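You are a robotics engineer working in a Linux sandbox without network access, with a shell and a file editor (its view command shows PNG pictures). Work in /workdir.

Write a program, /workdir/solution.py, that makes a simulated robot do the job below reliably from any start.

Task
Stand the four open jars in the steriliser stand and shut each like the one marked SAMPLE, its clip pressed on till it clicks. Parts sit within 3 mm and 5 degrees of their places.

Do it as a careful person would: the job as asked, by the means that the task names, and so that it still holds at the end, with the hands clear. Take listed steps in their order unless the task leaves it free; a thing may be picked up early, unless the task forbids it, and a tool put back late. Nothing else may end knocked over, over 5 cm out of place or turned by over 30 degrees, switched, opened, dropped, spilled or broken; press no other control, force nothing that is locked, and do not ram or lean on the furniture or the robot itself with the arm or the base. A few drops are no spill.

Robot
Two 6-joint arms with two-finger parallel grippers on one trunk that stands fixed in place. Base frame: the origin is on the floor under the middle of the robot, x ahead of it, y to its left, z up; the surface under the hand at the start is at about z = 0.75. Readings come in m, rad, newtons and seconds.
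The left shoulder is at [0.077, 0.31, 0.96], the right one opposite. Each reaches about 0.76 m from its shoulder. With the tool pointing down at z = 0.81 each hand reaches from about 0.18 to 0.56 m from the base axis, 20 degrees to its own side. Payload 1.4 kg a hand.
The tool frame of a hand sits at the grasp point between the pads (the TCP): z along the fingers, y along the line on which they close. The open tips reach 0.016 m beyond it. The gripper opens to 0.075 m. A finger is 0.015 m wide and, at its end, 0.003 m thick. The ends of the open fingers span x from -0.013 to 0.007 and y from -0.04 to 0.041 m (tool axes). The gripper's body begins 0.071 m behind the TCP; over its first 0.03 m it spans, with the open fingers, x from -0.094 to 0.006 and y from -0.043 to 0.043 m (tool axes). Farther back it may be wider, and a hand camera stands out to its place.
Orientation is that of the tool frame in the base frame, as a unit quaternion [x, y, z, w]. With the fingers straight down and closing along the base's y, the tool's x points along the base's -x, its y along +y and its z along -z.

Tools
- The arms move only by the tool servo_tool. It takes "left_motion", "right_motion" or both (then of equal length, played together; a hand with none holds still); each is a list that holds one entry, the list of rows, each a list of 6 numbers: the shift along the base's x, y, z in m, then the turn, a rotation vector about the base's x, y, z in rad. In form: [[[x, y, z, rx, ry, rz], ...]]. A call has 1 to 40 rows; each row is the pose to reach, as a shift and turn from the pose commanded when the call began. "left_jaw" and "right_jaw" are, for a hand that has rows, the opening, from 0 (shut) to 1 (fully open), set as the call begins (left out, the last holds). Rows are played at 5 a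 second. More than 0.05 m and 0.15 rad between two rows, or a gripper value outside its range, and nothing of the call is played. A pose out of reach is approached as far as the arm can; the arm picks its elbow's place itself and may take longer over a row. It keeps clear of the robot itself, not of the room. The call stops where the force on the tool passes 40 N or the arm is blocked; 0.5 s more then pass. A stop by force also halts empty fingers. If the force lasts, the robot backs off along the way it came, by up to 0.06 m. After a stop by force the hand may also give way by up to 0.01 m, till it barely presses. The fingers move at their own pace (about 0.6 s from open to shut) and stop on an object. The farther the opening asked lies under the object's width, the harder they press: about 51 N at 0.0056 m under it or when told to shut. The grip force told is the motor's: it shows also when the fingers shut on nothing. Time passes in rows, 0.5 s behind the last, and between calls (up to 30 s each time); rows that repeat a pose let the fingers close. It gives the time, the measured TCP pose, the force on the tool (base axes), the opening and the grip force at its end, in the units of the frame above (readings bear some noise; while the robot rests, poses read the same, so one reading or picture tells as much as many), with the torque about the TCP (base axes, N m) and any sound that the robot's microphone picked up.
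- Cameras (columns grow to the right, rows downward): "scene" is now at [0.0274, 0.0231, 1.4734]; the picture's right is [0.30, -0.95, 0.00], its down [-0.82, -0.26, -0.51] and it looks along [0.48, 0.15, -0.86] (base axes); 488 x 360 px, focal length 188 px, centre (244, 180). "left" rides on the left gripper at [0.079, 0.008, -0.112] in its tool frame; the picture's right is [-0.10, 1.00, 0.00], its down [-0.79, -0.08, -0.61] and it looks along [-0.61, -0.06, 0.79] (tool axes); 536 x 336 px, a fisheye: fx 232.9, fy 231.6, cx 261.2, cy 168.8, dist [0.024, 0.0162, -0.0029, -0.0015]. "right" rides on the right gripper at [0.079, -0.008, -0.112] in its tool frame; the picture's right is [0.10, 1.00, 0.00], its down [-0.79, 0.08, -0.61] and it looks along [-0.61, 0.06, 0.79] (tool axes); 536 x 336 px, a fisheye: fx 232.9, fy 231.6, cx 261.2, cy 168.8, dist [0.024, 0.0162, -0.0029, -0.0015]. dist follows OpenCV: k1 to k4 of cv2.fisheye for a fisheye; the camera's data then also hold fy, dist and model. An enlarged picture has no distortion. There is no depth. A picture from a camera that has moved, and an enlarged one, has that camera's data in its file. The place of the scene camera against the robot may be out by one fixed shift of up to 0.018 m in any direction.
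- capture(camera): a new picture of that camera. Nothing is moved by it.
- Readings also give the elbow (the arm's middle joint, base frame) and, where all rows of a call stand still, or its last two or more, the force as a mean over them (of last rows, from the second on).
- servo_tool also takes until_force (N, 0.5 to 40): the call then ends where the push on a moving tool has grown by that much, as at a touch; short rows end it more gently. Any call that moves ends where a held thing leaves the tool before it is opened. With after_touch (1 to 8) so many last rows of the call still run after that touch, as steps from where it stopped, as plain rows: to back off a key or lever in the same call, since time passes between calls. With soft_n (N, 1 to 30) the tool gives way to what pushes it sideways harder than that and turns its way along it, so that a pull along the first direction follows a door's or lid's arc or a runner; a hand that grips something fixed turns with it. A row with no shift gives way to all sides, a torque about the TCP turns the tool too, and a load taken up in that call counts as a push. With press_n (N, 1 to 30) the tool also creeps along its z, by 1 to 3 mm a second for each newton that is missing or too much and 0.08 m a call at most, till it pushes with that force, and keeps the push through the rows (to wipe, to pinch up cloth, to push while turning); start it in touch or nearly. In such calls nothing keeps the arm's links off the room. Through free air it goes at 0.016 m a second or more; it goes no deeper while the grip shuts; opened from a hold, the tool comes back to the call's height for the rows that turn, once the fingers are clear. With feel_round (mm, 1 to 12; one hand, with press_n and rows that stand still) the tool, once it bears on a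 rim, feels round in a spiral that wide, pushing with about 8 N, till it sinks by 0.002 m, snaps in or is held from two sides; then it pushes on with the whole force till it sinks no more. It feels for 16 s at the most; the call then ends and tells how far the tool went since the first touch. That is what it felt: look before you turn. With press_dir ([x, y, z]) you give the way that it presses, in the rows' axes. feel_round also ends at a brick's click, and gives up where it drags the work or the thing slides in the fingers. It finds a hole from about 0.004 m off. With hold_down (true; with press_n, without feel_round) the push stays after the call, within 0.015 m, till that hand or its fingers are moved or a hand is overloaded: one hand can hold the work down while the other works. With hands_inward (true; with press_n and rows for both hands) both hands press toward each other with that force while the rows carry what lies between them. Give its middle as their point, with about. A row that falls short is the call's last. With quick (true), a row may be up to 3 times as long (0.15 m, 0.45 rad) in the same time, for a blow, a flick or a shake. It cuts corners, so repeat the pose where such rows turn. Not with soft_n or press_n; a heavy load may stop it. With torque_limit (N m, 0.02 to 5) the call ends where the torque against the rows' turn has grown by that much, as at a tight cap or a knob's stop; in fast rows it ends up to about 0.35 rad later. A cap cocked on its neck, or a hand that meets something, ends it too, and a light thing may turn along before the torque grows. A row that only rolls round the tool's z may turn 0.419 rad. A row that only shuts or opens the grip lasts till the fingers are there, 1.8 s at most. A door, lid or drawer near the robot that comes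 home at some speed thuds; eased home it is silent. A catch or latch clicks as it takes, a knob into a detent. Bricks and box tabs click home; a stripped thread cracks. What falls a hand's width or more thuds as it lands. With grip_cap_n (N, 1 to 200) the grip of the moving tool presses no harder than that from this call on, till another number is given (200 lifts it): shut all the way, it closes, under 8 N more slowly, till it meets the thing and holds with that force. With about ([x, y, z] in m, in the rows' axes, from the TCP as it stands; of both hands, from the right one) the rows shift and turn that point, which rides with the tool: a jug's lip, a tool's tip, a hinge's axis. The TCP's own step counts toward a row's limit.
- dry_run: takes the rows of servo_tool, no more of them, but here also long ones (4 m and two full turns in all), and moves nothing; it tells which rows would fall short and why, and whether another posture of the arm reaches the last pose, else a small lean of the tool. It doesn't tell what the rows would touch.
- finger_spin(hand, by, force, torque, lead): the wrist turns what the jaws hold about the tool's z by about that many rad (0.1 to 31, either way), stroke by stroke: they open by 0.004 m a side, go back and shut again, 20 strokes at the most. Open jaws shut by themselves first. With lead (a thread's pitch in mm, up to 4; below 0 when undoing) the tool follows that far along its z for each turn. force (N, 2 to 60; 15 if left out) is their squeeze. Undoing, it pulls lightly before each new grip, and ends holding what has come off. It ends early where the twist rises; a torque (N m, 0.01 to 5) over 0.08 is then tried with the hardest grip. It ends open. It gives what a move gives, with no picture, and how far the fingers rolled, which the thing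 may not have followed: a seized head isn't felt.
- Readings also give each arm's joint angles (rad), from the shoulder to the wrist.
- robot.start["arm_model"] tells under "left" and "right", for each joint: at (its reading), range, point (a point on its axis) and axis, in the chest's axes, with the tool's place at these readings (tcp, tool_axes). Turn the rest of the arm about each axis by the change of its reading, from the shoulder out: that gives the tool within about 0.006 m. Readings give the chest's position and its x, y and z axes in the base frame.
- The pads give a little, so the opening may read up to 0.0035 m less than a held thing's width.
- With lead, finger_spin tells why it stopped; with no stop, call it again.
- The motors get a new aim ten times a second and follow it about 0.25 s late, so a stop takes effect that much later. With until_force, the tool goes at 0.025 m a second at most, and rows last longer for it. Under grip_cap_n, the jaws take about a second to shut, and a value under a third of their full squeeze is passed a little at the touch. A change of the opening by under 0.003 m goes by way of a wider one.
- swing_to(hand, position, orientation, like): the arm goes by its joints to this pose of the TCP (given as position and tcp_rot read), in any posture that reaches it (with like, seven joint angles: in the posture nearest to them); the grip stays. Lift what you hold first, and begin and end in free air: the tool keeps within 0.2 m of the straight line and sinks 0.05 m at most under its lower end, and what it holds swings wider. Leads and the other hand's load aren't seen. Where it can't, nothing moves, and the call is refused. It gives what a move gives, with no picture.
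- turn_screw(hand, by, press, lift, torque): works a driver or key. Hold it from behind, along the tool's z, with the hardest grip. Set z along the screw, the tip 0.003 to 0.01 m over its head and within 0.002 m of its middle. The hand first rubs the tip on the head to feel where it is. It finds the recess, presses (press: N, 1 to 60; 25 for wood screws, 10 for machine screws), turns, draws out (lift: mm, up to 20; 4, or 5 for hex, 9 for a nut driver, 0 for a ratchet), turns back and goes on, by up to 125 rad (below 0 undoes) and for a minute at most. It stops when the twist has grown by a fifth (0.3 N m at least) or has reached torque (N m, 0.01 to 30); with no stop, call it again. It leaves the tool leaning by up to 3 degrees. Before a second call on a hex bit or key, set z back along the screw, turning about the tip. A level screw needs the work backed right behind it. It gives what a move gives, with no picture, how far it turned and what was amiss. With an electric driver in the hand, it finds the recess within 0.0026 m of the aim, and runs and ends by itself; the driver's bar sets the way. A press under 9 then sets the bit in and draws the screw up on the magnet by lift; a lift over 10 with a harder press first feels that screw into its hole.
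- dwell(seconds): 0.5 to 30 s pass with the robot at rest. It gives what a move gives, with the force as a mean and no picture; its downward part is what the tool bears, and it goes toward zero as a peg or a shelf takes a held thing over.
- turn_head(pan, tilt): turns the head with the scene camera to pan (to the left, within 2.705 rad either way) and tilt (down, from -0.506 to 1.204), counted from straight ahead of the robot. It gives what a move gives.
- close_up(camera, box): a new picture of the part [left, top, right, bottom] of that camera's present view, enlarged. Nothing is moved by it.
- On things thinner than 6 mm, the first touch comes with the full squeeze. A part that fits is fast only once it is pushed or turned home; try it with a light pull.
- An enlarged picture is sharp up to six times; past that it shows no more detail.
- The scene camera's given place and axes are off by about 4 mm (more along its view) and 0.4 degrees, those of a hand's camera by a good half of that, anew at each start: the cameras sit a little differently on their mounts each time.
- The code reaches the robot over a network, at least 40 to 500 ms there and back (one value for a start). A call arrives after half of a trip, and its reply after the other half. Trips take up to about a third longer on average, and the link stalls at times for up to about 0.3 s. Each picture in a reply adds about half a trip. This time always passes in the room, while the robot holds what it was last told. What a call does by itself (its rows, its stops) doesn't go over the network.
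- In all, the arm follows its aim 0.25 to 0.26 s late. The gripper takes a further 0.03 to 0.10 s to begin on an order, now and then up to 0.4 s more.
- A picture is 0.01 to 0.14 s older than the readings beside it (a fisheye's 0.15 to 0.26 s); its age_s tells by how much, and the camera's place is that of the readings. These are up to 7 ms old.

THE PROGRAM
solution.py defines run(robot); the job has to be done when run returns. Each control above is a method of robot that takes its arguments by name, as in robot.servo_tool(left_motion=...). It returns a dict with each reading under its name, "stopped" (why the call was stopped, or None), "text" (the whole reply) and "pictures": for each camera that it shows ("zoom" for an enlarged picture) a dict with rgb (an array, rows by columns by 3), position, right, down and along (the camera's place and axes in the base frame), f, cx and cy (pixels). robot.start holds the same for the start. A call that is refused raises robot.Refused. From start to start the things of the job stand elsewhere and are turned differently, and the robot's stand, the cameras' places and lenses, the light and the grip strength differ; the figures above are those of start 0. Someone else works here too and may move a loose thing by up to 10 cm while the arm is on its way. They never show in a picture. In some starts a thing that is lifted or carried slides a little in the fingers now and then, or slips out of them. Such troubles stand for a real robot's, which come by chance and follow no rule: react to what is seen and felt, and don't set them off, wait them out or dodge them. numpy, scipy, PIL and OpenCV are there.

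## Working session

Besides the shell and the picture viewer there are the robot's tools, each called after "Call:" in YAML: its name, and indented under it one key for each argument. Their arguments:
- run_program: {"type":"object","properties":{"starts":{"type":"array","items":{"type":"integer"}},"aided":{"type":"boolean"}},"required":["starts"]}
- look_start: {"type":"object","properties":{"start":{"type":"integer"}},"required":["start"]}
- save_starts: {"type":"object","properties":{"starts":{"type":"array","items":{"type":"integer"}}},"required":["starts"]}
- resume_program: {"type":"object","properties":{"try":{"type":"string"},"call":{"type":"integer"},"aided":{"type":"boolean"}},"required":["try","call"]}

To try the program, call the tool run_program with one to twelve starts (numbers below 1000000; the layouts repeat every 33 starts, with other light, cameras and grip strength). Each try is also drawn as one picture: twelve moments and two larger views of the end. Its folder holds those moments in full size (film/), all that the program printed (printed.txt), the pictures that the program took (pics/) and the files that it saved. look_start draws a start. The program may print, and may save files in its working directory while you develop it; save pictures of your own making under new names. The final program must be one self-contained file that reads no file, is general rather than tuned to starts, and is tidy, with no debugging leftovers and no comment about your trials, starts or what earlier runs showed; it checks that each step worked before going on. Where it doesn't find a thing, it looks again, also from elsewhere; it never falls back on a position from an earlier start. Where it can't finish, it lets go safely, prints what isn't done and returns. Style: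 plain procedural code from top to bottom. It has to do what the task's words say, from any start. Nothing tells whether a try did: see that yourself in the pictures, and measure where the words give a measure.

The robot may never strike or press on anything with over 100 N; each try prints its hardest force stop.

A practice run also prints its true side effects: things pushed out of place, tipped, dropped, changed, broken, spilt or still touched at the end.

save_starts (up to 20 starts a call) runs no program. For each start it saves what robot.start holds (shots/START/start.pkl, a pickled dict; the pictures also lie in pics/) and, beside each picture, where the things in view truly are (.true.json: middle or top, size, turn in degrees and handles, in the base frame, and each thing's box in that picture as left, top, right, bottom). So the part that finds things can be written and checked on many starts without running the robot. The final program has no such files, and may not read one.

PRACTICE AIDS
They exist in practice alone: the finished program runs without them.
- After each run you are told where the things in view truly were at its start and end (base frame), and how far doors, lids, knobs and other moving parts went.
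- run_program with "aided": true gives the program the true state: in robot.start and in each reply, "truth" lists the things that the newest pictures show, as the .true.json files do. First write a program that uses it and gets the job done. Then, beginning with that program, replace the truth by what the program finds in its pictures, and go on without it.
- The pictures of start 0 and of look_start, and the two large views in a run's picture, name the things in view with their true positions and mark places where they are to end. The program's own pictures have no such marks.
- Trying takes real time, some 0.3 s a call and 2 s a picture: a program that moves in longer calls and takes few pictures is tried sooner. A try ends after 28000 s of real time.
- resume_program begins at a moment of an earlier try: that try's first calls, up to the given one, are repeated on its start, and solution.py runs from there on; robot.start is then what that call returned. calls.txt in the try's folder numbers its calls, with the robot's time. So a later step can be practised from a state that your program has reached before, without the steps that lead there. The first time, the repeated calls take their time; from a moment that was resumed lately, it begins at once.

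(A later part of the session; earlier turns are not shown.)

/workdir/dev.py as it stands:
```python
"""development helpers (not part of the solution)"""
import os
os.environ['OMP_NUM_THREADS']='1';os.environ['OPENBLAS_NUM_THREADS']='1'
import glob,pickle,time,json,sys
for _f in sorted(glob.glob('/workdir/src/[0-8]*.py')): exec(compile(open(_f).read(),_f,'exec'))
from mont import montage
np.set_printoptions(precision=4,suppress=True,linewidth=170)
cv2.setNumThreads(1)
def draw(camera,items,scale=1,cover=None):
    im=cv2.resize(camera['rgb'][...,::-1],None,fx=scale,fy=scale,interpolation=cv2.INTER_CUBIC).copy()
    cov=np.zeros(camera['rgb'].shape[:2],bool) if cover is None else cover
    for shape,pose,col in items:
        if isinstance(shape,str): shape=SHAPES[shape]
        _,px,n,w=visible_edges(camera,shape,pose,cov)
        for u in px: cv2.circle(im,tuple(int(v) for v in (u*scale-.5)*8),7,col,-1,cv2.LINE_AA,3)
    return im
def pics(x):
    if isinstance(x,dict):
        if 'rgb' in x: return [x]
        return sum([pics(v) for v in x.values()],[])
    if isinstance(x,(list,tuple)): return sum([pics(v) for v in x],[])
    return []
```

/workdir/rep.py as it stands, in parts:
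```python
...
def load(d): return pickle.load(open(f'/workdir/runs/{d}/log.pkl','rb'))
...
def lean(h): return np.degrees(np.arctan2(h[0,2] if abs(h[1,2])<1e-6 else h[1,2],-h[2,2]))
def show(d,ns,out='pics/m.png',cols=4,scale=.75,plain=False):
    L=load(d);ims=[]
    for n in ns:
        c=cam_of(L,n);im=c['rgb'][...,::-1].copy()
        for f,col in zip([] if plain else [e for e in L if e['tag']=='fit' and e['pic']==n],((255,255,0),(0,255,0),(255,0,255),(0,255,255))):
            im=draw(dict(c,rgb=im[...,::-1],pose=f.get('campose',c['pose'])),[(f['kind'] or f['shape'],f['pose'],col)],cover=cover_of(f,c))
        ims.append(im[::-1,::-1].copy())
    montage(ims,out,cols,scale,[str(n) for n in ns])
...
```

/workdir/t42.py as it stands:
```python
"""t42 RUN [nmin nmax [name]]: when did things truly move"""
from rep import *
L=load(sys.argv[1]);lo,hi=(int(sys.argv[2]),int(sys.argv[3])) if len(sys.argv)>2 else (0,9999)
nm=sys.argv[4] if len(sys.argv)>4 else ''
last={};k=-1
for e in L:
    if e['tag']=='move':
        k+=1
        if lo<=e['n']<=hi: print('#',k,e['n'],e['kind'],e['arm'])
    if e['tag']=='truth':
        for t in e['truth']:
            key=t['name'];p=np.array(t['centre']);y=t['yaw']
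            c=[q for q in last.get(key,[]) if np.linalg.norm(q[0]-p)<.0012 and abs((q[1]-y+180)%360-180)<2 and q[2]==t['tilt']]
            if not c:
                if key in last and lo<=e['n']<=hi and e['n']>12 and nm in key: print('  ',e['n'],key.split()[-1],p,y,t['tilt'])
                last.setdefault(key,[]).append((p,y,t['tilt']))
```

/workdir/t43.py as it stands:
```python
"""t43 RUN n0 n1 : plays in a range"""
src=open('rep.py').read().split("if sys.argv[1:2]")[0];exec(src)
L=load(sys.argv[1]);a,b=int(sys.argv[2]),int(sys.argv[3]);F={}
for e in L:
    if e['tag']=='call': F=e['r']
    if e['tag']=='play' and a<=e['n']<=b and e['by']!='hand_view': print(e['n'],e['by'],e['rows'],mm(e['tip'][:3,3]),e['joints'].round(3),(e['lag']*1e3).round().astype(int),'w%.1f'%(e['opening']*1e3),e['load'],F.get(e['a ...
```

```bash
cd /workdir && python3 t43.py 026_start70 723 729 | cut -c1-150;  python3 t43.py 026_start70 744 749 | cut -c1-150; python3 t43.py 026_start89 702 706| cut -c1-150; python3 t43.py 026_start89 804 811| cut -c1-150; cat > sh.py <<'EOF'
"""sh.py RUN:pic,pic RUN:pic ... -> pics/m.png"""
src=open('rep.py').read().split("if sys.argv[1:2]")[0];exec(src)
ims=[]
for a in sys.argv[1:]:
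    d,ns=a.split(':');plain=d.endswith('p');d=d.rstrip('p')
    for n in ns.split(','):
        show(d,[int(n)],'pics/_t.png',cols=1,scale=.66,plain=plain);ims.append(cv2.resize(cv2.imread('pics/_t.png'),(354,354)))
while len(ims)%min(4,len(ims)): ims.append(ims[0]*0)
c=min(4,len(ims));cv2.imwrite('pics/m.png',np.concatenate([np.concatenate(ims[i:i+c],1) for i in range(0,len(ims),c)]))
EOF
python3 sh.py 026_start70:716,743,973,983 026_start89:701,803,830,850
```

```text
723 creep 9 (640.7 -175.4 786.0) [ 0.256  0.927  1.47  -0.089 -0.239 -0.258] [  8  29   1 -28 -22  19] w74.8 0.0 [-4.4, -1.5, 3.5]
724 creep 6 (644.4 -174.8 782.4) [ 0.256  0.943  1.469 -0.123 -0.239 -0.248] [  3  33   3 -24 -11  12] w74.8 0.0 [-1.5, -0.3, 3.1]
725 creep 6 (642.7 -174.8 776.8) [ 0.258  0.953  1.47  -0.126 -0.246 -0.248] [  8  28   1  -5 -21   8] w74.8 0.0 [-3.8, -1.7, 3.2]
726 set_jaws 5 (642.6 -174.5 776.6) [ 0.259  0.954  1.47  -0.127 -0.248 -0.248] [  6  27   1  -4 -19   8] w68.4 0.0 [-0.3, -0.4, 4.4]
727 set_jaws 5 (642.4 -174.3 776.4) [ 0.26   0.954  1.47  -0.127 -0.248 -0.248] [  6  27   1  -4 -19   8] w75.2 0.0 [-1.4, -1.2, 3.5]
728 rise 8 (643.4 -175.6 820.8) [ 0.257  0.854  1.47  -0.044 -0.246 -0.248] [  1 -40   2  18   2   2] w75.2 0.0 [6.5, 1.7, -3.9]
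729 travel 11 (641.2 -176.8 936.1) [ 0.256  0.681  1.271  0.333 -0.246 -0.248] [  0 -41 -19  14  -3   2] w75.2 0.0 [-1.0, 0.2, -5.4]
744 creep 9 (641.9 -177.2 787.0) [ 0.201  0.906  1.527 -0.171 -0.003 -0.045] [  9  30   0 -23 -26  13] w75.2 0.0 [-3.5, -1.8, 4.5]
745 creep 6 (641.7 -176.4 778.5) [ 0.206  0.926  1.525 -0.188 -0.016 -0.047] [  6  29   3 -30 -18   8] w75.2 0.0 [-4.0, -1.2, 4.4]
746 set_jaws 5 (642.6 -176.2 778.3) [ 0.206  0.929  1.526 -0.195 -0.016 -0.047] [  6  27   3 -23 -18   8] w69.6 0.0 [-3.7, -1.7, 4.3]
747 set_jaws 5 (642.5 -177.1 779.0) [ 0.204  0.926  1.527 -0.194 -0.014 -0.047] [  8  29   1 -24 -20   8] w75.2 0.0 [-0.3, -0.6, -0.1]
748 rise 8 (644.2 -177.7 823.2) [ 0.203  0.827  1.525 -0.113 -0.014 -0.047] [  0 -42   3  21   0   0] w75.2 0.0 [6.3, 1.4, -4.6]
749 travel 10 (642.7 -178.8 934.4) [ 0.201  0.651  1.342  0.25  -0.012 -0.045] [  0 -41 -17  13  -4  -2] w75.2 0.0 [1.0, -0.1, -5.3]
702 travel 10 (231.5 -6.8 922.2) [-1.026  0.101  1.974  0.641 -0.224 -0.641] [ -3 -20 -25  23   0   7] w38.0 0.0 [0.2, -0.6, -4.4]
703 travel 29 (181.8 479.4 998.3) [ 0.934 -0.048  1.798  1.398 -0.012  0.04 ] [ 16 -21 -22  24  15  10] w38.0 0.0 [2.4, -1.2, -4.7]
705 arrive 15 (180.3 480.4 999.2) [ 0.942 -0.05   1.796  1.4   -0.012  0.035] [  8  18  10 -18 -19  15] w38.0 0.0 [1.5, -1.1, 3.3]
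804 creep 9 (559.2 -246.9 781.4) [ 0.06   0.794  1.576  0.246  0.094 -0.073] [  9  31   0 -19 -14  13] w74.9 0.0 [-3.1, -1.7, 3.7]
805 creep 6 (556.7 -247.1 772.1) [ 0.059  0.814  1.576  0.24   0.096 -0.073] [  6  33   2 -27 -10   4] w74.9 0.0 [-4.3, -0.9, 5.2]
806 creep 6 (556.8 -246.8 772.9) [ 0.06   0.812  1.576  0.241  0.096 -0.073] [  5   9   2 -34  -9   4] w74.9 0.0 [-2.2, -0.4, 3.5]
807 set_jaws 5 (559.1 -247.0 773.4) [ 0.06   0.813  1.576  0.23   0.094 -0.073] [  5   9   2 -23  -7   4] w71.2 0.0 [-0.9, -0.5, 1.6]
808 set_jaws 5 (559.7 -246.9 773.6) [ 0.06   0.813  1.575  0.228  0.094 -0.072] [  5   8   2 -21  -6   3] w74.9 0.0 [0.1, -1.0, 1.3]
809 rise 8 (559.4 -247.6 813.8) [ 0.058  0.718  1.573  0.304  0.096 -0.075] [  3 -41   5  12  -3 -13] w74.9 0.0 [4.9, 0.2, -4.2]
810 travel 11 (559.2 -247.5 930.3) [ 0.059  0.584  1.293  0.722  0.094 -0.073] [  1 -44  -8  11   0  -4] w74.9 0.0 [-1.0, -0.1, -5.5]
811 travel 19 (182.2 -481.8 1000.2) [-1.01  -0.026  1.763  1.367  0.017 -0.026] [ -8 -24  21  24 -15  12] w74.9 0.0 [5.5, -5.0, 3.9]
```

View /workdir/pics/m.png

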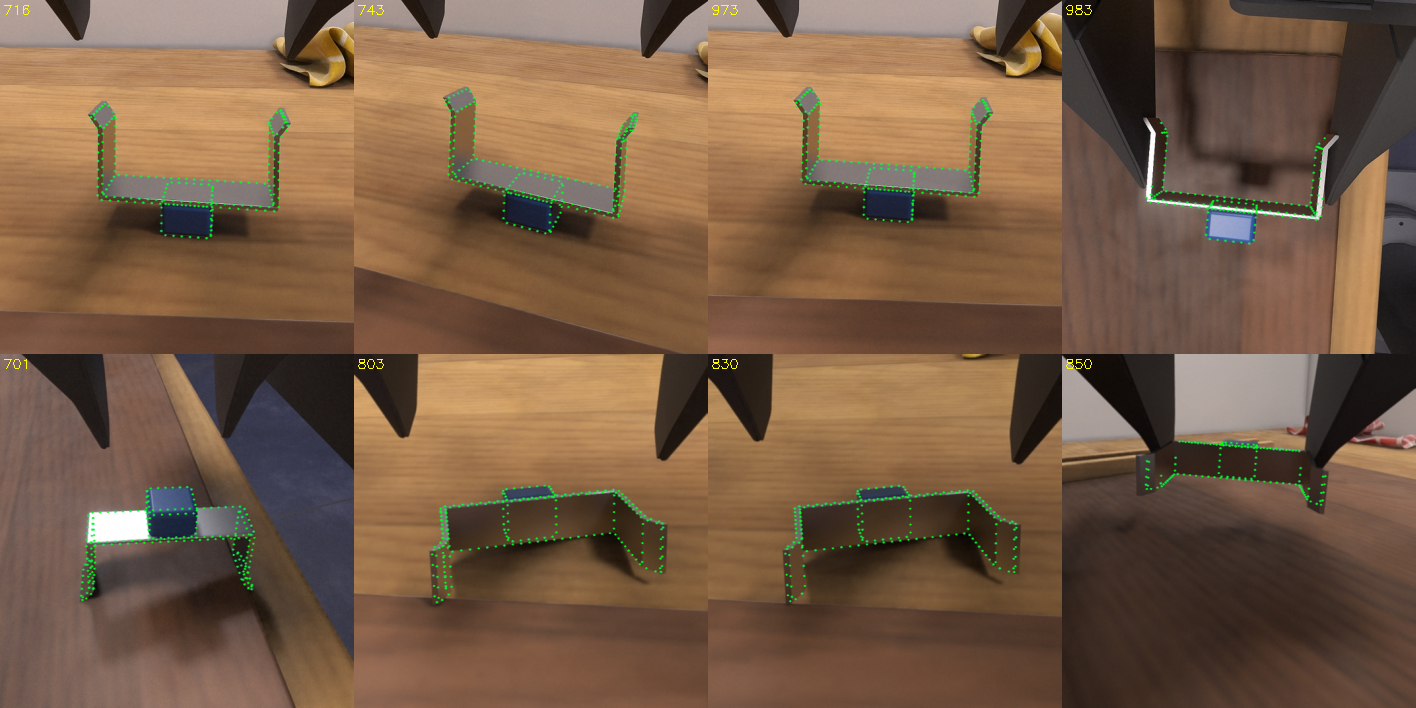

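```bash
cd /workdir && cat > t44.py <<'EOF'
"""t44 PREFIX..: clip takes: slew, widths, in-hand fit"""
src=open('rep.py').read().split("if sys.argv[1:2]")[0];exec(src)
for pre in sys.argv[1:]:
  for d in sorted(glob.glob('/workdir/runs/%s*'%pre)):
    L=load(os.path.basename(d));mv=None;out=[]
    for e in L:
        t=e['tag']
        if t=='move': mv=e;st=0;w=None
        if not mv or mv['kind']!='clip' or mv['pose'][2,2]<.9: continue
        if t=='fit' and e['by']=='refit' and st==0: seen=e['pose'] if e['support']>.4 else mv['pose']
        if t=='play' and e['by']=='set_jaws' and st==0:
            st=1;y=e['tip'][:3,1];a=np.degrees(np.arctan2(y@seen[:3,0],y@seen[:3,1]));a=(a+45)%90-45;w=e['opening']
            along=abs(y@seen[:3,1])>.7
            if abs(a)>7: out.append('%s%d s%.0f w%.1f'%('L' if along else 'X',round(lean(mv['hold'])),a,w*1e3))
    if out: print(os.path.basename(d)[-7:],' | '.join(out))
EOF
python3 t44.py 021 026; f(){ echo "== $1"; python3 rep.py 026_start$1 $2 $3 | cut -c1-170 | grep -v "holes\|stack_foot\|calibrate\|mount_by\|^$"; }; f 98 0 0; f 98 12 12; f 98 17 22 | head -50
```

```text
start37 L42 s30 w22.1
start41 X42 s15 w15.2
start53 L42 s-15 w16.9
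start66 L40 s-30 w22.0
start70 L35 s-15 w16.8
start72 X25 s14 w15.1 | L5 s15 w16.9
start76 L40 s29 w22.1 | L52 s-16 w16.6
start77 X62 s28 w11.8 | X62 s26 w11.8
start78 L54 s-17 w16.8 | L42 s15 w16.8
start80 L25 s-15 w17.0 | L30 s15 w16.7
start89 L15 s29 w22.1
start92 X54 s15 w12.1
start98 L30 s15 w17.0 | L30 s-33 w22.3 | L42 s30 w21.9
== 98
#0 n90 t168 jar left 5° [246. 298. 762.]->[463. 106. 765.] SEAT cost 0.1 cpu 4
   anchor None
  took False 75.0
== 98
#12 n553 t1040 lid left -14° [ 217. -166.  761.]->[368. 202. 832.] SEAT cost 4.0 cpu 0
  fit558 refit lid 0.11 (-3.2 0.7 -1.6|0.0 -0.4 -0.0)
  took False 74.5
== 98
#17 n995 t1916 lid left -14° [ 215. -169.  760.]->[368. 202. 832.] SEAT cost 4.8 cpu 0
  fit1000 refit lid 0.10 (-2.4 -0.9 0.2|0.2 0.6 0.0)
  took False 75.0
  fit1177 refit clip 0.57 (0.9 0.4 -0.8|0.2 -0.0 -0.1)
  fit1183 refit lid 0.54 (-0.5 -4.0 -1.4|0.4 -2.5 -0.1)
#18 n1186 t2307 lid left -20° [ 216. -169.  760.]->[368. 202. 832.] SEAT cost 5.8 cpu 0
  fit1191 refit lid 0.18 (3.9 0.9 2.5|-1.3 0.5 -0.5)
  took False 75.0
  fit1368 refit clip 0.56 (0.2 0.2 -0.6|-0.0 -0.0 -0.0)
  fit1374 refit lid 0.29 (2.9 -4.4 -1.1|-1.2 -11.5 0.2)
#19 n1377 t2698 lid right -14° [ 216. -169.  760.]->[292. -85. 762.] rest cost 6.5 cpu 1
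  fit1382 refit lid 0.10 (-0.9 3.4 -0.2|0.3 0.2 0.2)
  took False 74.7
  fit1559 refit clip 0.58 (0.3 0.4 0.1|-0.1 -0.0 -0.0)
  fit1565 refit lid 0.29 (2.5 -4.8 -0.3|-1.1 -11.4 0.2)
#20 n1568 t3086 lid left -14° [ 216. -169.  760.]->[368. 202. 832.] SEAT cost 6.6 cpu 2
  fit1573 refit lid 0.10 (0.6 -1.3 -0.7|-0.6 1.1 -0.4)
  took False 75.0
#21 n1634 t3218 lid right -20° [ 215. -156.  762.]->[262. -85. 762.] rest cost 7.0 cpu 1
  fit1639 refit lid 0.08 (-1.6 -7.1 0.1|-0.7 1.9 -0.3)
  took False 74.7
  fit1817 refit clip 0.59 (-0.3 -0.4 -0.2|0.0 0.1 0.0)
  fit1823 refit lid 0.31 (2.2 -5.1 -0.9|0.1 -12.1 0.9)
#22 n1826 t3611 lid left -29° [ 215. -169.  760.]->[368. 202. 832.] SEAT cost 7.1 cpu 1
  fit1831 refit lid 0.43 (-0.5 1.9 7.4|-1.4 -1.7 -0.7)
  fit1837 refit lid 0.42 (-0.0 0.0 0.5|-1.1 -0.8 -0.6)
  creep (0.4 -0.5 -39.6) (-0.1 0.8 -9.8) (-0.9 2.3 -1.9) rot [-0.5 -0.2  0.3]
  took True 56.8
  fit1847 held_part lid 0.65 (-0.2 0.1 1.7|0.0 0.7 0.0)
  fit1853 held_part lid 0.62 (0.0 0.1 0.0|0.8 -0.1 0.1)
  creep (-0.1 -0.2 -25.3) (-0.2 0.8 -9.8) (-1.0 -0.9 -1.4) (-0.5 -0.7 -1.7) (-0.5 -0.7 -1.7) (-0.6 -0.6 -1.7) (-0.7 -0.6 -1.7) rot [ 0.2 -0.1 -1.5]
  creep (-0.7 -0.6 -7.7) (-0.2 -0.3 -1.2) rot [ 0.4 -0.8 -1.6]
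  creep (-0.2 -0.3 -5.2) (0.3 -0.4 -2.1) (-0.1 0.7 -2.2) rot [ 1.  -1.3 -1.7]
   lower True
  fit1866 refit lid 0.64 (0.3 0.1 -0.6|-0.1 0.2 -0.0)
  put True (369.2 201.6 832.7) (1.7 -0.5 0.2)
```

```bash
cd /workdir && python3 sh.py 026_start98p:558,1191,1382,1639 026_start98:1183,1374,1831,1837; python3 t43.py 026_start98 90 100 | cut -c1-170;  python3 t43.py 026_start98 553 558 | cut -c1-170; python3 - <<'EOF'
import sys;sys.argv=['x','z']
src=open('/workdir/rep.py').read().split("if sys.argv[1:2]")[0];exec(src)
L=load('026_start98')
for e in L:
    if e['tag']=='anchor' and e['n']<100: print(e['n'],e['by'],e['command'].round(3),e['joints'].round(3),e['after'].round(3))
print([t for t in [e for e in L if e['tag']=='truth'][0]['truth'] if 'lid' in t['name']][1])
EOF
```

```text
91 travel 15 (241.9 294.8 919.4) [-0.018 -0.35   2.341  0.971  0.025 -0.017] [ -2 -14  23 -28  15 -16] w75.0 0.0 [5.5, 0.3, 3.0]
94 arrive 16 (242.7 296.6 901.9) [-0.021 -0.339  2.405  0.887  0.035 -0.033] [ 1  0  0  5 -1  0] w75.0 0.0 [-1.7, 1.4, -0.5]
95 travel 8 (242.1 296.8 916.0) [-0.021 -0.357  2.361  0.949  0.035 -0.033] [ -2 -17 -19  21  -1  -1] w75.0 0.0 [1.3, 2.2, -4.8]
96 travel 16 (176.1 480.2 999.1) [ 0.983 -0.036  1.788  1.419  0.042  0.021] [  4  20 -25  22 -17  15] w75.0 0.0 [-2.7, -6.0, -4.8]
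98 arrive 15 (179.4 479.7 1001.1) [ 0.983 -0.033  1.777  1.424  0.026  0.026] [  4  18  16 -23 -17  15] w75.0 0.0 [0.9, -0.5, 3.4]
554 travel 28 (206.2 -158.6 925.5) [-1.226  0.823  0.868  1.351  0.179  1.19 ] [-5 16 -5  3 19 12] w74.5 0.0 [-2.1, 9.4, -2.6]
556 arrive 17 (213.6 -165.3 821.9) [-1.22   0.931  1.083  1.051  0.187  1.183] [  5  35   7 -14 -20  19] w74.5 0.0 [-0.3, -1.6, 2.9]
2 travel [ 0.994 -0.065  1.797  1.413 -0.008  0.029] [ 0.992 -0.038  1.778  1.393  0.006  0.009] [ 0.991 -0.045  1.783  1.393  0.007  0.016]
5 travel [-0.994 -0.065  1.801  1.402 -0.003  0.001] [-0.983 -0.043  1.793  1.381 -0.009 -0.014] [-0.983 -0.045  1.794  1.384 -0.009 -0.012]
17 travel [-0.389  0.006  1.769  1.063 -0.118 -0.358] [-0.388 -0.003  1.777  1.084 -0.1   -0.34 ] [-0.388 -0.003  1.777  1.082 -0.1   -0.344]
24 travel [-0.864  0.029  1.987  0.883  0.519  1.119] [-0.854  0.017  1.97   0.902  0.494  1.098] [-0.855  0.017  1.972  0.901  0.499  1.105]
30 travel [ 0.245 -0.229  2.205  1.004 -0.551 -1.302] [ 0.242 -0.211  2.19   0.988 -0.528 -1.283] [ 0.242 -0.213  2.19   0.988 -0.53  -1.286]
36 travel [-0.328  0.591  1.218  1.357  0.015  0.644] [-0.323  0.57   1.237  1.336 -0.004  0.628] [-0.324  0.57   1.236  1.339 -0.003  0.632]
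42 travel [-0.477 -0.375  2.346  0.63   0.235  0.357] [-0.473 -0.357  2.331  0.653  0.221  0.374] [-0.473 -0.357  2.332  0.65   0.225  0.374]
48 travel [ 0.987 -0.015  1.762  1.44   0.008  0.012] [ 0.979 -0.032  1.783  1.419  0.026  0.028] [ 0.979 -0.032  1.783  1.419  0.026  0.026]
51 travel [0.911 0.499 1.38  0.979 0.112 0.356] [0.908 0.478 1.396 0.991 0.094 0.339] [0.908 0.478 1.396 0.991 0.094 0.34 ]
59 travel [ 1.193  0.807  0.907  1.123 -0.469 -0.916] [ 1.186  0.783  0.917  1.112 -0.443 -0.897] [ 1.186  0.784  0.916  1.114 -0.443 -0.899]
65 travel [ 0.98   0.105  1.991  0.305 -0.274 -0.31 ] [ 0.986  0.135  1.974  0.323 -0.291 -0.33 ] [ 0.986  0.133  1.976  0.321 -0.291 -0.323]
71 travel [0.533 0.519 1.426 0.801 0.655 0.938] [0.541 0.494 1.449 0.78  0.629 0.918] [0.54  0.496 1.444 0.788 0.632 0.925]
77 travel [0.835 0.103 1.993 0.302 0.267 0.31 ] [0.826 0.129 1.979 0.319 0.293 0.332] [0.826 0.129 1.979 0.318 0.292 0.328]
83 travel [-0.971 -0.08   1.785  1.43  -0.001 -0.055] [-0.963 -0.065  1.805  1.417  0.018 -0.04 ] [-0.965 -0.065  1.803  1.418  0.019 -0.04 ]
92 travel [-0.021 -0.364  2.364  0.942  0.04  -0.033] [-0.018 -0.35   2.341  0.971  0.025 -0.017] [-0.019 -0.349  2.349  0.965  0.026 -0.017]
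94 play [-0.021 -0.338  2.405  0.891  0.033 -0.033] [-0.021 -0.338  2.405  0.891  0.033 -0.033] [-0.021 -0.339  2.405  0.887  0.035 -0.033]
97 travel [ 0.987 -0.015  1.763  1.441  0.026  0.036] [ 0.983 -0.036  1.788  1.419  0.042  0.021] [ 0.983 -0.034  1.786  1.421  0.042  0.021]
{'name': 'glass jar lid', 'centre': [0.212, -0.159, 0.769], 'size': [0.058, 0.058, 0.015], 'yaw': 64.0, 'tilt': 25, 'foot_top_z': [0.746, 0.792]}
```

View /workdir/pics/m.png

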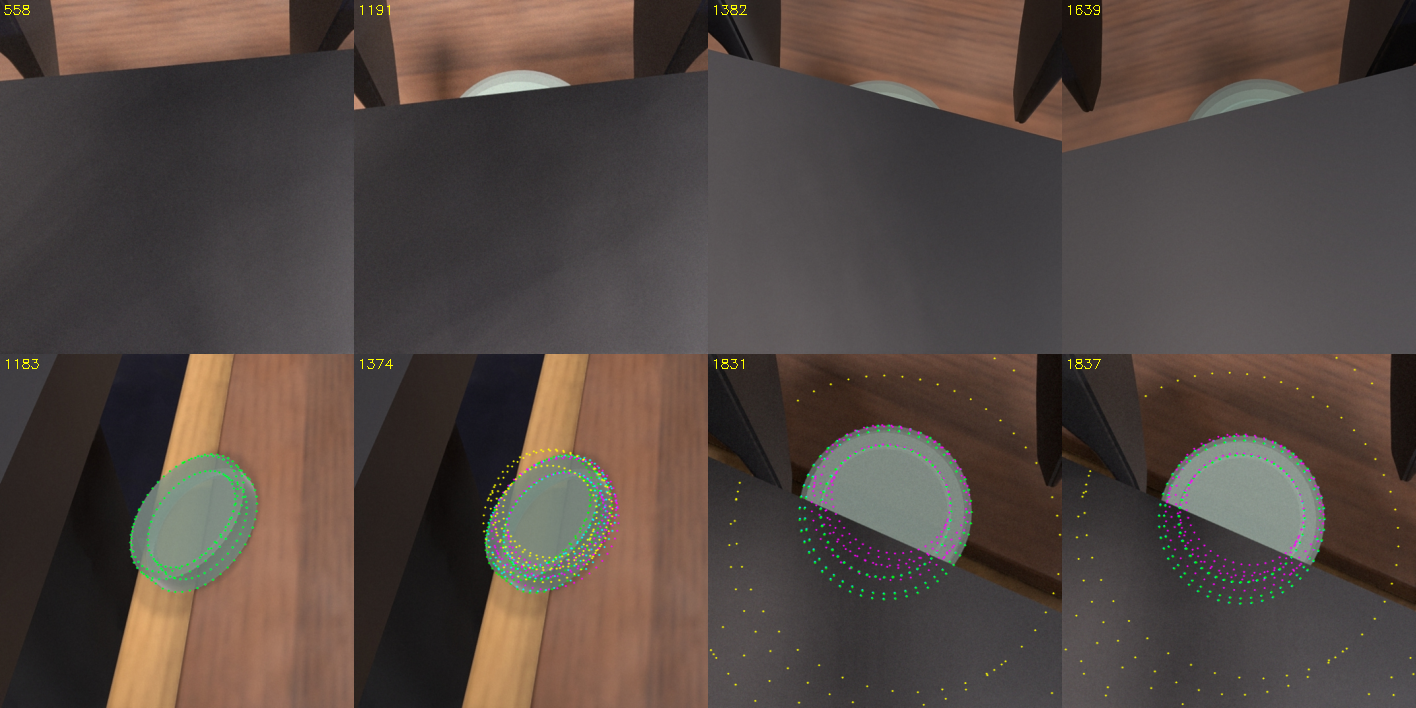

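```bash
cd /workdir && f(){ echo "== $1"; python3 rep.py 026_start$1 $2 $3 | cut -c1-170 | grep -v "holes\|stack_foot\|calibrate\|mount_by\|^$"; }; f 71 6 6; f 71 8 8; f 72 0 0; f 72 7 7; f 72 10 10; f 76 10 10; f 78 4 5; f 78 12 12; f 78 16 16; f 92 5 6; f 66 4 4
```

```text
== 71
#6 n368 t652 ring left 14° [379. 423. 776.]->[464.  11. 830.] SEAT cost 0.5 cpu 0
  fit373 refit ring 0.88 (-1.1 0.9 -1.2|-1.0 1.5 -0.3)
  creep (-1.1 1.8 -31.5) (-1.4 -0.4 -9.9) (0.6 0.2 -0.9) rot [-0.5  1.5  0. ]
  creep (0.6 0.2 -6.9) (0.4 0.1 -3.7) (0.4 -0.2 -3.4) rot [-0.5  1.4 -0. ]
  took False 19.1
== 71
#8 n428 t750 ring left 10° [378. 424. 776.]->[465. 105. 830.] SEAT cost 3.4 cpu 0
  fit433 refit ring 0.23 (-2.0 -11.1 -1.2|2.0 -1.4 1.2)
  took False 18.5
== 72
  fit95 refit jar 0.27 (2.3 0.4 -1.1|3.7 -0.6 0.5)
#0 n173 t323 jar right 14° [245. 170. 762.]->[465. -29. 765.] SEAT cost 0.5 cpu 3
  fit178 refit jar 0.54 (2.1 -1.9 1.4|0.6 -0.3 0.3)
  creep (2.0 -0.9 -37.9) (-0.7 -1.2 -11.3) (0.5 -0.9 -0.7) rot [ 0.8 -0.1  0. ]
  !! 182 stopped in row 8 (right hand): the held thing left the tool; the commanded pose is now the measured one []
  took False 74.9
== 72
#7 n437 t798 ring left 10° [283. 384. 776.]->[464.  68. 830.] SEAT cost 0.2 cpu 0
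  fit442 refit ring 0.86 (-1.3 1.8 -0.6|-1.2 1.5 -0.4)
  creep (-0.5 2.0 -30.1) (-0.3 -0.1 -9.5) (0.4 0.9 -0.0) rot [-0.1  1.9 -0.1]
  creep (0.4 0.9 -6.0) (0.4 0.4 -3.3) (0.4 0.1 -3.0) rot [ 0.2  1.7 -0.4]
  took False 19.1
== 72
#10 n542 t964 ring left 0° [282. 386. 776.]->[369.  66. 830.] SEAT cost 3.2 cpu 0
  fit547 refit ring 0.44 (1.4 -4.0 -5.1|-0.8 5.0 0.8)
  took False 18.0
== 76
#10 n541 t993 lid right 35° [ 697. -227.  750.]->[530.  85. 832.] SEAT cost 2.7 cpu 0
  fit546 refit lid 0.16 (-0.8 -0.6 1.4|-0.8 7.0 0.0)
  took False 74.6
== 78
#4 n258 t569 jar left 10° [460. 433. 762.]->[504. 115. 765.] SEAT cost 0.2 cpu 0
  fit263 refit jar 0.49 (-2.6 1.8 -0.4|0.3 1.1 1.3)
  creep (-1.8 1.6 -41.5) (0.2 -0.3 -8.4) (-0.3 -0.1 -2.5) (0.8 -0.4 0.4) rot [ 0.2  0.6 -0.3]
  took True 56.8
  fit274 held_part jar 0.52 (1.0 0.5 -6.7|0.4 -0.9 0.1)
  fit280 held_part jar 0.52 (-7.8 -2.0 -6.2|-1.8 7.1 -0.4)
  fit286 held_part jar 0.53 (-8.6 -2.1 -1.0|-2.0 8.2 -0.1)
  fit292 held_part jar 0.53 (-10.7 2.9 -0.0|2.5 9.2 0.2)
  fit298 held_part jar 0.54 (-10.0 2.8 -0.3|2.4 8.7 0.3)
  fit304 held_part jar 0.58 (-9.4 2.7 -0.5|2.5 8.7 0.4)
  fit310 held_part jar 0.49 (-10.3 -2.7 -0.5|-2.5 9.5 0.4)
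  fit316 held_part jar 0.46 (-10.0 -2.6 -0.3|-2.3 9.4 0.2)
  fit322 refit jar 0.29 (-5.9 -5.3 -0.8|-6.5 8.5 0.2)
  put False (457.8 435.1 762.4) (-45.7 224.5 -2.6)
#5 n331 t715 jar left 10° [379. 337. 762.]->[504. 115. 765.] SEAT cost 0.2 cpu 0
  fit336 refit jar 0.45 (-0.8 1.8 -0.3|0.5 0.1 -2.0)
  creep (-1.5 0.5 -42.0) (0.9 -0.8 -8.3) (1.3 1.3 1.7) (-0.0 -1.0 1.4) rot [ 0.5  0.2 -1.2]
  !! 341 stopped in row 7 (left hand): the held thing left the tool; the commanded pose is now the measured one []
  took False 74.8
== 78
#12 n627 t1308 lid left 29° [378. 241. 762.]->[601. 115. 832.] SEAT cost 1.9 cpu 0
  fit632 refit lid 0.69 (-0.8 0.5 -0.2|0.2 -0.4 -0.1)
  creep (-0.0 0.0 -34.9) (0.1 -0.1 -8.6) (1.4 -0.7 -0.3) (-0.4 -0.2 -1.3) rot [ 0.1 -0.3 -0.2]
  !! 637 stopped in row 7 (left hand): the held thing left the tool; the commanded pose is now the measured one []
  took False 75.1
== 78
#16 n759 t1566 clip left 40° [494. -71. 765.]->[601. 115. 819.] SEAT cost 5.2 cpu 2
  fit764 refit clip 0.37 (0.8 -7.5 -1.4|-0.8 6.7 2.2)
  took False 37.7
== 92
#5 n218 t461 jar left 5° [327. 333. 763.]->[470.  90. 765.] SEAT cost 0.1 cpu 0
  fit223 refit jar 0.17 (5.8 7.4 1.4|0.2 1.4 0.2)
  took False 75.0
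#6 n233 t485 jar left 5° [388. 346. 762.]->[470.  90. 765.] SEAT cost 0.2 cpu 0
  fit238 refit jar 0.49 (-0.7 1.4 -1.1|0.5 0.2 -0.3)
  creep (-0.2 1.9 -39.9) (-1.1 1.0 -9.0) (1.0 -1.0 0.5) rot [-0.1 -0.5 -0.2]
  took True 56.9
  fit248 held_part jar 0.51 (0.6 0.0 0.1|-0.0 -0.5 -0.2)
  creep (-0.7 -0.4 -15.9) (-2.3 0.3 -3.8) (-1.7 0.8 -0.3) rot [ 1.   1.7 -0.2]
  creep (-1.7 0.8 -21.8) (-0.2 0.2 -8.7) (-0.2 0.8 -3.8) (-0.5 -0.1 -0.7) rot [ 0.3  0.5 -0.2]
  creep (-0.5 -0.1 -4.7) (-0.3 0.7 -4.7) (-0.7 -0.0 -4.6) rot [ 0.3  0.4 -0.2]
   lower False
  fit262 held_part jar 0.50 (0.3 -0.1 -3.3|-0.2 -0.4 -0.2)
  creep (-0.3 -0.2 -13.0) (1.7 0.4 -0.6) (-3.3 0.0 -0.8) (-3.0 0.5 -0.7) (-2.4 2.4 -0.7) (-2.7 1.9 -0.7) (-2.6 1.6 -0.5) rot [ 1.8  2.1 -0.5]
   lower False
  fit275 held_part jar 0.51 (-0.0 -0.0 -0.1|0.0 0.0 -0.2)
  creep (1.2 0.6 -16.2) (0.6 -1.5 -1.1) (-0.1 0.0 0.8) rot [ 0.7  0.9 -0.3]
  creep (-0.1 0.0 -20.7) (-2.0 0.8 -13.8) (-0.6 0.4 0.4) rot [ 0.3  0.1 -0.2]
  creep (-0.6 0.4 -3.6) (0.3 0.2 -1.3) (0.4 0.2 -1.3) rot [ 0.3 -0.2 -0.3]
   lower True
  fit287 refit jar 0.52 (-0.8 0.3 0.3|0.2 0.5 -0.4)
  put True (468.9 90.4 765.7) (-0.8 0.5 0.7)
== 66
#4 n254 t469 jar left 29° [625. 269. 750.]->[404. 203. 765.] SEAT cost 1.9 cpu 0
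  fit259 refit jar 0.51 (1.5 1.7 -0.9|0.7 -1.0 0.4)
  creep (1.7 1.2 -40.0) (-1.8 0.5 -13.5) (-0.9 0.4 -0.4) rot [-0.1 -0.7  0. ]
  took True 56.8
  !! 264 stopped in row 10 (left hand): the held thing left the tool; the commanded pose is now the measured one []
  put False (608.5 270.0 893.7) (108.5 67.8 128.7)
```

```bash
cd /workdir && f(){ echo "== $1"; python3 rep.py 026_start$1 $2 $3 | cut -c1-170 | grep -v "holes\|stack_foot\|calibrate\|mount_by\|^$"; }; f 80 0 3; f 80 18 28 | grep -v "creep\|held_part" ; python3 t42.py 026_start80 0 3000 lid | grep -B1 "^   " | grep -v "^--" | head -40
```

```text
== 80
#0 n91 t186 lid left 45° [686.  30. 751.]->[670.  88. 751.] rest cost 19.2 cpu 5
  fit96 refit lid 0.65 (0.6 -0.1 0.8|-1.5 1.3 0.2)
  creep (2.2 1.9 -33.8) (0.9 -1.1 -6.8) (0.4 -0.3 -1.2) rot [0.3 0.2 0.8]
  fit103 refit lid 0.64 (0.4 -5.6 1.6|0.2 -0.2 -0.0)
   draw_near False
#1 n113 t252 lid left 35° [674.  52. 752.]->[662.  95. 752.] rest cost 16.1 cpu 4
  fit118 refit lid 0.64 (-1.0 0.5 -1.4|0.4 0.2 0.2)
  creep (-0.5 0.9 -36.5) (1.1 -1.3 -6.6) (1.0 -0.2 -0.9) rot [ 0.3 -0.5 -0. ]
  fit125 refit lid 0.58 (-6.8 12.9 1.5|0.3 -0.2 0.0)
   draw_near True
#2 n135 t302 lid left 42° [659.  80. 752.]->[343. 207. 762.] rest cost 6.6 cpu 3
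  fit140 refit lid 0.51 (-0.1 0.7 -1.2|-0.5 0.0 -0.3)
  creep (0.3 1.1 -36.0) (-0.2 -0.0 -10.6) (1.5 0.5 -0.9) (1.0 -0.2 -1.8) rot [ 0.1 -0.5  0. ]
  took True 56.7
  !! 146 stopped in row 10 (left hand): the held thing left the tool; the commanded pose is now the measured one []
  put False (649.3 84.8 882.4) (105.1 -14.3 49.9)
#3 n157 t352 jar left 20° [524. 417. 762.]->[544.  99. 765.] SEAT cost 1.4 cpu 3
  fit162 refit jar 0.49 (0.2 3.5 -1.2|1.7 -0.7 -1.6)
  creep (0.0 1.7 -43.4) (-0.1 0.7 -9.9) (0.7 -1.3 1.5) rot [ 0.3 -0.9 -0.8]
  took True 57.0
  fit172 held_part jar 0.51 (0.5 -0.4 0.0|-0.5 -0.7 0.0)
  creep (0.6 -0.4 -16.7) (1.1 -0.0 -0.6) (0.9 -0.0 -0.9) (-1.0 0.8 -1.2) (-0.3 0.9 -0.9) (-1.0 -0.4 -1.2) (-0.9 -0.1 -1.1) rot [ 1.5  1.7 -1.8]
  creep (-0.9 -0.1 -22.6) (1.7 -0.0 -6.9) (1.7 -0.5 -1.7) (-1.5 0.8 -2.4) (0.1 0.1 2.4) rot [ 1.2  0.3 -1.7]
  creep (0.1 0.1 -1.6) (0.0 -0.0 -1.2) rot [ 1.2  0.3 -1.8]
   lower True
  fit189 refit jar 0.47 (0.0 -0.0 0.2|-0.1 -0.1 -0.7)
  put True (543.6 100.0 765.4) (-0.6 1.0 0.4)
== 80
#18 n749 t1557 lid left 54° [652.  93. 759.]->[432. 388. 762.] rest cost 14.4 cpu 1
  fit754 refit lid 0.31 (-0.0 1.4 -1.9|-0.4 0.1 0.5)
  took False 75.0
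  fit775 refit clip 0.54 (0.9 -4.8 -3.8|-2.5 -1.1 -0.5)
  fit784 refit lid 0.19 (0.6 -1.1 -0.3|-0.4 2.9 0.2)
#19 n811 t1680 lid left 58° [654.  95. 757.]->[345.  -3. 762.] rest cost 15.9 cpu 2
  fit816 refit lid 0.33 (-2.6 -0.6 0.2|0.1 -0.8 -0.3)
  took False 75.0
#20 n931 t1954 lid right 55° [646.  84. 757.]->[626.   7. 757.] rest cost 18.8 cpu 4
  fit936 refit lid 0.57 (4.3 9.7 -1.1|0.9 0.3 0.2)
   draw_near False
#21 n946 t1989 lid left 45° [651.  94. 757.]->[651.  34. 757.] rest cost 22.7 cpu 4
  fit951 refit lid 0.53 (0.9 0.1 -0.1|0.3 -0.2 0.4)
  fit960 refit lid 0.21 (0.6 -17.0 9.4|-1.6 3.4 0.1)
   draw_near True
#22 n970 t2044 lid left 50° [661.  54. 753.]->[402. 387. 762.] rest cost 14.9 cpu 2
  fit975 refit lid 0.45 (-0.1 2.6 -2.4|-0.3 0.1 0.1)
  took False 75.0
#23 n985 t2081 lid left 58° [612.  41. 767.]->[448. 196. 832.] SEAT cost 8.8 cpu 1
  fit990 refit lid 0.13 (0.4 5.9 -5.7|-0.4 -5.8 0.2)
  took False 75.0
#24 n1000 t2113 lid left 20° [536. 130. 828.]->[448. 196. 832.] SEAT cost 3.2 cpu 0
  fit1005 refit lid 0.23 (-4.6 -2.6 1.2|-3.9 0.0 -0.0)
  took False 75.0
#25 n1015 t2142 lid left 29° [662.  56. 750.]->[662.  34. 750.] rest cost 23.6 cpu 4
  fit1020 refit lid 0.61 (-0.7 0.2 0.1|-0.4 0.7 -0.2)
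  fit1029 refit lid 0.63 (3.0 -3.5 2.9|0.2 -0.4 -0.3)
   draw_near False
#26 n1039 t2198 lid left 35° [667.  48. 753.]->[667.  33. 753.] rest cost 23.2 cpu 4
  fit1044 refit lid 0.63 (1.0 1.8 -2.0|-0.8 0.1 0.1)
  fit1051 refit lid 0.63 (0.8 -0.7 2.6|-0.1 -0.2 0.1)
   draw_near False
#27 n1061 t2249 lid left 35° [668.  47. 753.]->[664.  33. 753.] rest cost 23.1 cpu 4
  fit1066 refit lid 0.64 (-0.7 2.4 -2.3|0.7 0.4 -0.2)
  fit1074 refit lid 0.62 (1.1 -0.9 2.4|0.2 -0.3 0.2)
   draw_near False
#28 n1084 t2300 lid right 45° [669.  47. 752.]->[661.  34. 752.] rest cost 23.0 cpu 4
  fit1089 refit lid 0.70 (-1.1 2.6 -4.6|-0.5 0.2 0.0)
   draw_near False
# 0 91 lid left
   103 lid [0.679 0.049 0.757] 173.0 0
# 1 113 lid left
   125 lid [0.665 0.078 0.757] 172.0 0
# 2 135 lid left
   152 lid [0.66  0.091 0.764] -174.0 14
# 11 476 lid left
   491 lid [0.548 0.096 0.878] 110.0 3
   502 lid [0.55  0.096 0.84 ] 112.0 0
# 12 512 lid left
   527 lid [0.55  0.191 0.876] -129.0 3
   537 lid [0.552 0.193 0.84 ] -127.0 0
   550 lid [0.551 0.192 0.84 ] -127.0 0
# 13 560 lid left
   582 lid [0.453 0.097 0.879] -179.0 3
   593 lid [0.455 0.097 0.84 ] -178.0 0
# 14 603 clip left
   630 lid [0.66  0.091 0.764] -174.0 13
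# 21 946 lid left
   960 lid [0.668 0.053 0.757] -171.0 0
# 22 970 lid left
   980 lid [0.551 0.097 0.84 ] 113.0 0
# 25 1015 lid left
   1029 lid [0.673 0.048 0.757] -170.0 0
# 26 1039 lid left
   1051 lid [0.674 0.047 0.757] -170.0 0
# 27 1061 lid left
   1074 lid [0.549 0.097 0.84 ] 113.0 0
   1074 lid [0.675 0.046 0.757] -170.0 0
```

```bash
cd /workdir && python3 t43.py 026_start71 374 383 | cut -c1-150; python3 t42.py 026_start71 368 470 ring; python3 t43.py 026_start72 443 452 | cut -c1-150; python3 t42.py 026_start72 437 570 ring;  python3 t42.py 026_start76 500 600 lid; python3 t42.py 026_start78 700 800 clip; python3 sh.py 026_start71:373,433 026_start72:442,547 026_start76:546 026_start78:764 026_start80:754,816; cat > t45.py <<'EOF'
"""ring takes"""
src=open('rep.py').read().split("if sys.argv[1:2]")[0];exec(src)
for pre in sys.argv[1:]:
  for d in sorted(glob.glob('/workdir/runs/%s*'%pre)):
    L=load(os.path.basename(d));mv=None;out=[]
    for e in L:
        t=e['tag']
        if t=='move': mv=e;st=0;ws=[]
        if not mv or mv['kind']!='ring': continue
        if t=='crept' and st==0: miss=e['miss']
        if t=='play' and e['by'] in('set_jaws','rise') and st<2 and (st or e['by']=='set_jaws'): st+=1;ws.append(e['opening']*1e3)
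        if t=='took' and ws: out.append('%d z%.1f w%s%s'%(round(lean(mv['hold'])),miss[2]*1e3,'/'.join('%.1f'%w for w in ws),'' if e['ok'] else ' NO'))
    print(os.path.basename(d)[-7:],' | '.join(out))
EOF
python3 t45.py 026
```

```text
374 creep 9 (386.3 399.7 805.4) [ 0.283  0.419  2.059  0.419  0.009 -0.014] [ 10  23  -3 -18 -18  13] w19.1 0.0 [-2.0, -2.2, 3.5]
375 creep 6 (384.3 399.2 796.4) [ 0.283  0.447  2.058  0.412  0.009 -0.016] [  5  23  -1 -22  -6   8] w19.1 0.0 [-1.6, -1.4, 3.2]
376 creep 6 (384.5 399.2 793.3) [ 0.284  0.457  2.058  0.403  0.008 -0.014] [  5  31  -3 -31 -16   4] w19.1 0.0 [-5.8, -1.0, 4.7]
377 creep 6 (384.5 399.5 793.0) [ 0.284  0.459  2.057  0.404  0.009 -0.016] [  5  40  -1 -40  -7   8] w19.1 0.0 [-6.4, -2.8, 8.1]
378 set_jaws 5 (383.8 401.1 786.1) [ 0.286  0.482  2.054  0.394  0.014 -0.016] [  2  17   2 -30 -12   8] w0.0 0.0 [-3.0, -1.1, 3.0]
379 set_jaws 5 (385.1 400.9 786.4) [ 0.286  0.482  2.054  0.389  0.01  -0.016] [  2  17   2 -25  -9   8] w19.1 0.0 [-2.5, -0.9, 2.4]
380 rise 8 (385.7 401.3 825.9) [ 0.286  0.355  2.057  0.463  0.012 -0.016] [  2 -29  -6  26   0  -2] w19.1 0.0 [2.7, 0.1, -4.4]
381 travel 8 (388.0 401.7 841.1) [ 0.284  0.319  2.032  0.511  0.014 -0.016] [  3 -25 -18  24  -1   0] w19.1 0.0 [0.3, -0.6, -5.2]
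382 travel 14 (180.4 481.2 998.5) [ 0.936 -0.007  1.766  1.44   0.012  0.054] [ 11 -21 -23  26  -2  11] w19.1 0.0 [1.4, 0.1, -3.6]
# 6 368 ring left
   385 ring [0.386 0.411 0.775] 83.0 23
   385 ring [0.453 0.432 0.777] 103.0 0
# 7 390 ring left
   413 ring [0.387 0.41  0.775] 83.0 23
   413 ring [0.462 0.015 0.863] 1.0 3
   419 ring [0.463 0.013 0.831] 1.0 0
# 8 428 ring left
# 9 443 ring left
   465 ring [0.467 0.107 0.862] 96.0 2
443 creep 9 (289.8 361.5 804.8) [ 0.232  0.107  2.471  0.375 -0.03   0.003] [ 10  17  -2 -21 -17   5] w18.4 0.0 [-2.0, -2.6, 2.3]
444 creep 6 (289.0 360.4 795.4) [ 0.234  0.151  2.471  0.35  -0.037  0.003] [  4  14  -3 -21 -11   5] w18.4 0.0 [-2.2, -1.4, 2.8]
445 creep 6 (289.0 360.9 792.6) [ 0.236  0.165  2.47   0.342 -0.037  0.003] [ 10  28  -3 -32  -5   5] w18.4 0.0 [-4.3, -3.1, 7.5]
446 creep 6 (289.1 361.2 792.4) [ 0.24   0.166  2.469  0.341 -0.041  0.003] [  8  39  -2 -42   0   5] w18.4 0.0 [-5.8, -3.4, 12.1]
447 set_jaws 5 (289.6 365.0 787.4) [ 0.245  0.19   2.468  0.321 -0.027  0.002] [  2  15  -1 -21 -14   6] w0.0 0.0 [-1.5, -0.4, 3.0]
448 set_jaws 5 (289.5 364.7 786.9) [ 0.244  0.193  2.468  0.321 -0.028  0.002] [  3  13  -1 -21 -14   6] w19.1 0.0 [-2.9, -0.5, 3.1]
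449 rise 8 (288.1 364.4 825.8) [ 0.242  0.009  2.47   0.44  -0.025  0.   ] [  2 -27  -5  20   1  -8] w19.1 0.0 [2.0, -0.3, -3.8]
450 travel 10 (288.0 364.0 916.2) [ 0.241 -0.174  2.229  0.858 -0.025  0.003] [  2 -19 -23  23   2  -4] w19.1 0.0 [0.6, -1.1, -5.1]
451 travel 13 (179.2 481.1 1000.6) [ 0.968 -0.066  1.809  1.423 -0.041  0.005] [  9 -11 -20  24 -13  -9] w19.1 0.0 [1.6, -3.8, -4.7]
# 7 437 ring left
   454 ring [0.287 0.363 0.775] 88.0 23
   454 ring [0.354 0.381 0.777] 103.0 0
   454 ring [0.428 0.379 0.777] 118.0 0
# 8 459 ring left
   482 ring [0.46  0.057 0.864] 73.0 3
   489 ring [0.459 0.058 0.831] 76.0 0
# 9 498 ring left
   521 ring [0.287 0.364 0.774] 89.0 22
   521 ring [ 0.364 -0.038  0.868] 76.0 4
   527 ring [ 0.361 -0.038  0.866] 73.0 3
   533 ring [ 0.361 -0.037  0.831] 73.0 0
# 10 542 ring left
# 11 557 ring left
# 9 505 lid right
   521 lid [ 0.497 -0.004  0.868] -159.0 3
   531 lid [ 0.499 -0.002  0.84 ] -156.0 0
# 10 541 lid right
   546 lid [ 0.711 -0.271  0.757] 140.0 0
# 11 556 lid right
   571 lid [0.51  0.092 0.872] 103.0 2
   582 lid [0.512 0.092 0.84 ] 104.0 0
# 12 592 lid right
# 15 717 lid left
# 16 759 clip left
# 17 774 clip left
   795 clip [0.605 0.112 0.889] -151.0 3
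start66 10 z-3.3 w4.5/4.5 | 5 z-3.0 w5.8/5.8 | 0 z-2.7 w6.0/6.0 | 20 z-2.9 w4.5/4.5
start67 
start70 20 z-3.5 w4.8/4.8 | 10 z-2.9 w4.4/4.4 | 5 z-2.8 w5.6/5.6 | 0 z-2.4 w5.6/5.6
start71 35 z-3.7 w4.6/4.6 | 25 z-3.4 w4.6/4.6 | 15 z-3.4 w0.0/19.1 NO | 15 z-3.2 w4.6/4.6 | 10 z-1.4 w5.9/5.9
start72 20 z-3.3 w4.3/4.3 | 10 z-3.0 w0.0/19.1 NO | 10 z-3.2 w5.4/5.4 | 5 z-2.9 w6.1/6.1 | 0 z1.8 w6.5/6.5
start76 25 z-3.3 w4.5/4.5 | 15 z-3.3 w3.8/3.8 | 10 z-3.3 w5.8/5.8 | 5 z-3.1 w5.8/5.8
start77 20 z-3.5 w5.0/5.0 | 15 z-3.3 w5.4/5.4 | 5 z-3.4 w5.7/5.7 | 30 z-3.9 w4.2/4.2
start78 30 z-3.3 w4.1/4.1 | 25 z-3.3 w4.6/4.6 | 10 z-3.0 w5.5/5.5 | 40 z-3.8 w5.2/5.2
start80 20 z-3.5 w4.7/4.7 | 15 z-3.3 w5.0/5.0 | 5 z-3.2 w6.2/6.2 | 30 z-3.7 w5.3/5.3
start89 15 z-3.0 w5.2/5.2 | 5 z-3.1 w5.5/5.5 | 5 z-2.9 w5.7/5.7 | 0 z-2.5 w6.0/6.0
start92 30 z-3.6 w5.0/5.0 | 20 z-3.3 w4.6/4.6 | 5 z-3.3 w5.4/5.4 | 5 z-2.7 w6.1/6.1
start98 5 z-3.0 w5.7/5.7 | 0 z-2.9 w6.2/6.2 | 0 z-3.0 w5.5/5.5 | 10 z-3.3 w4.6/4.6
```

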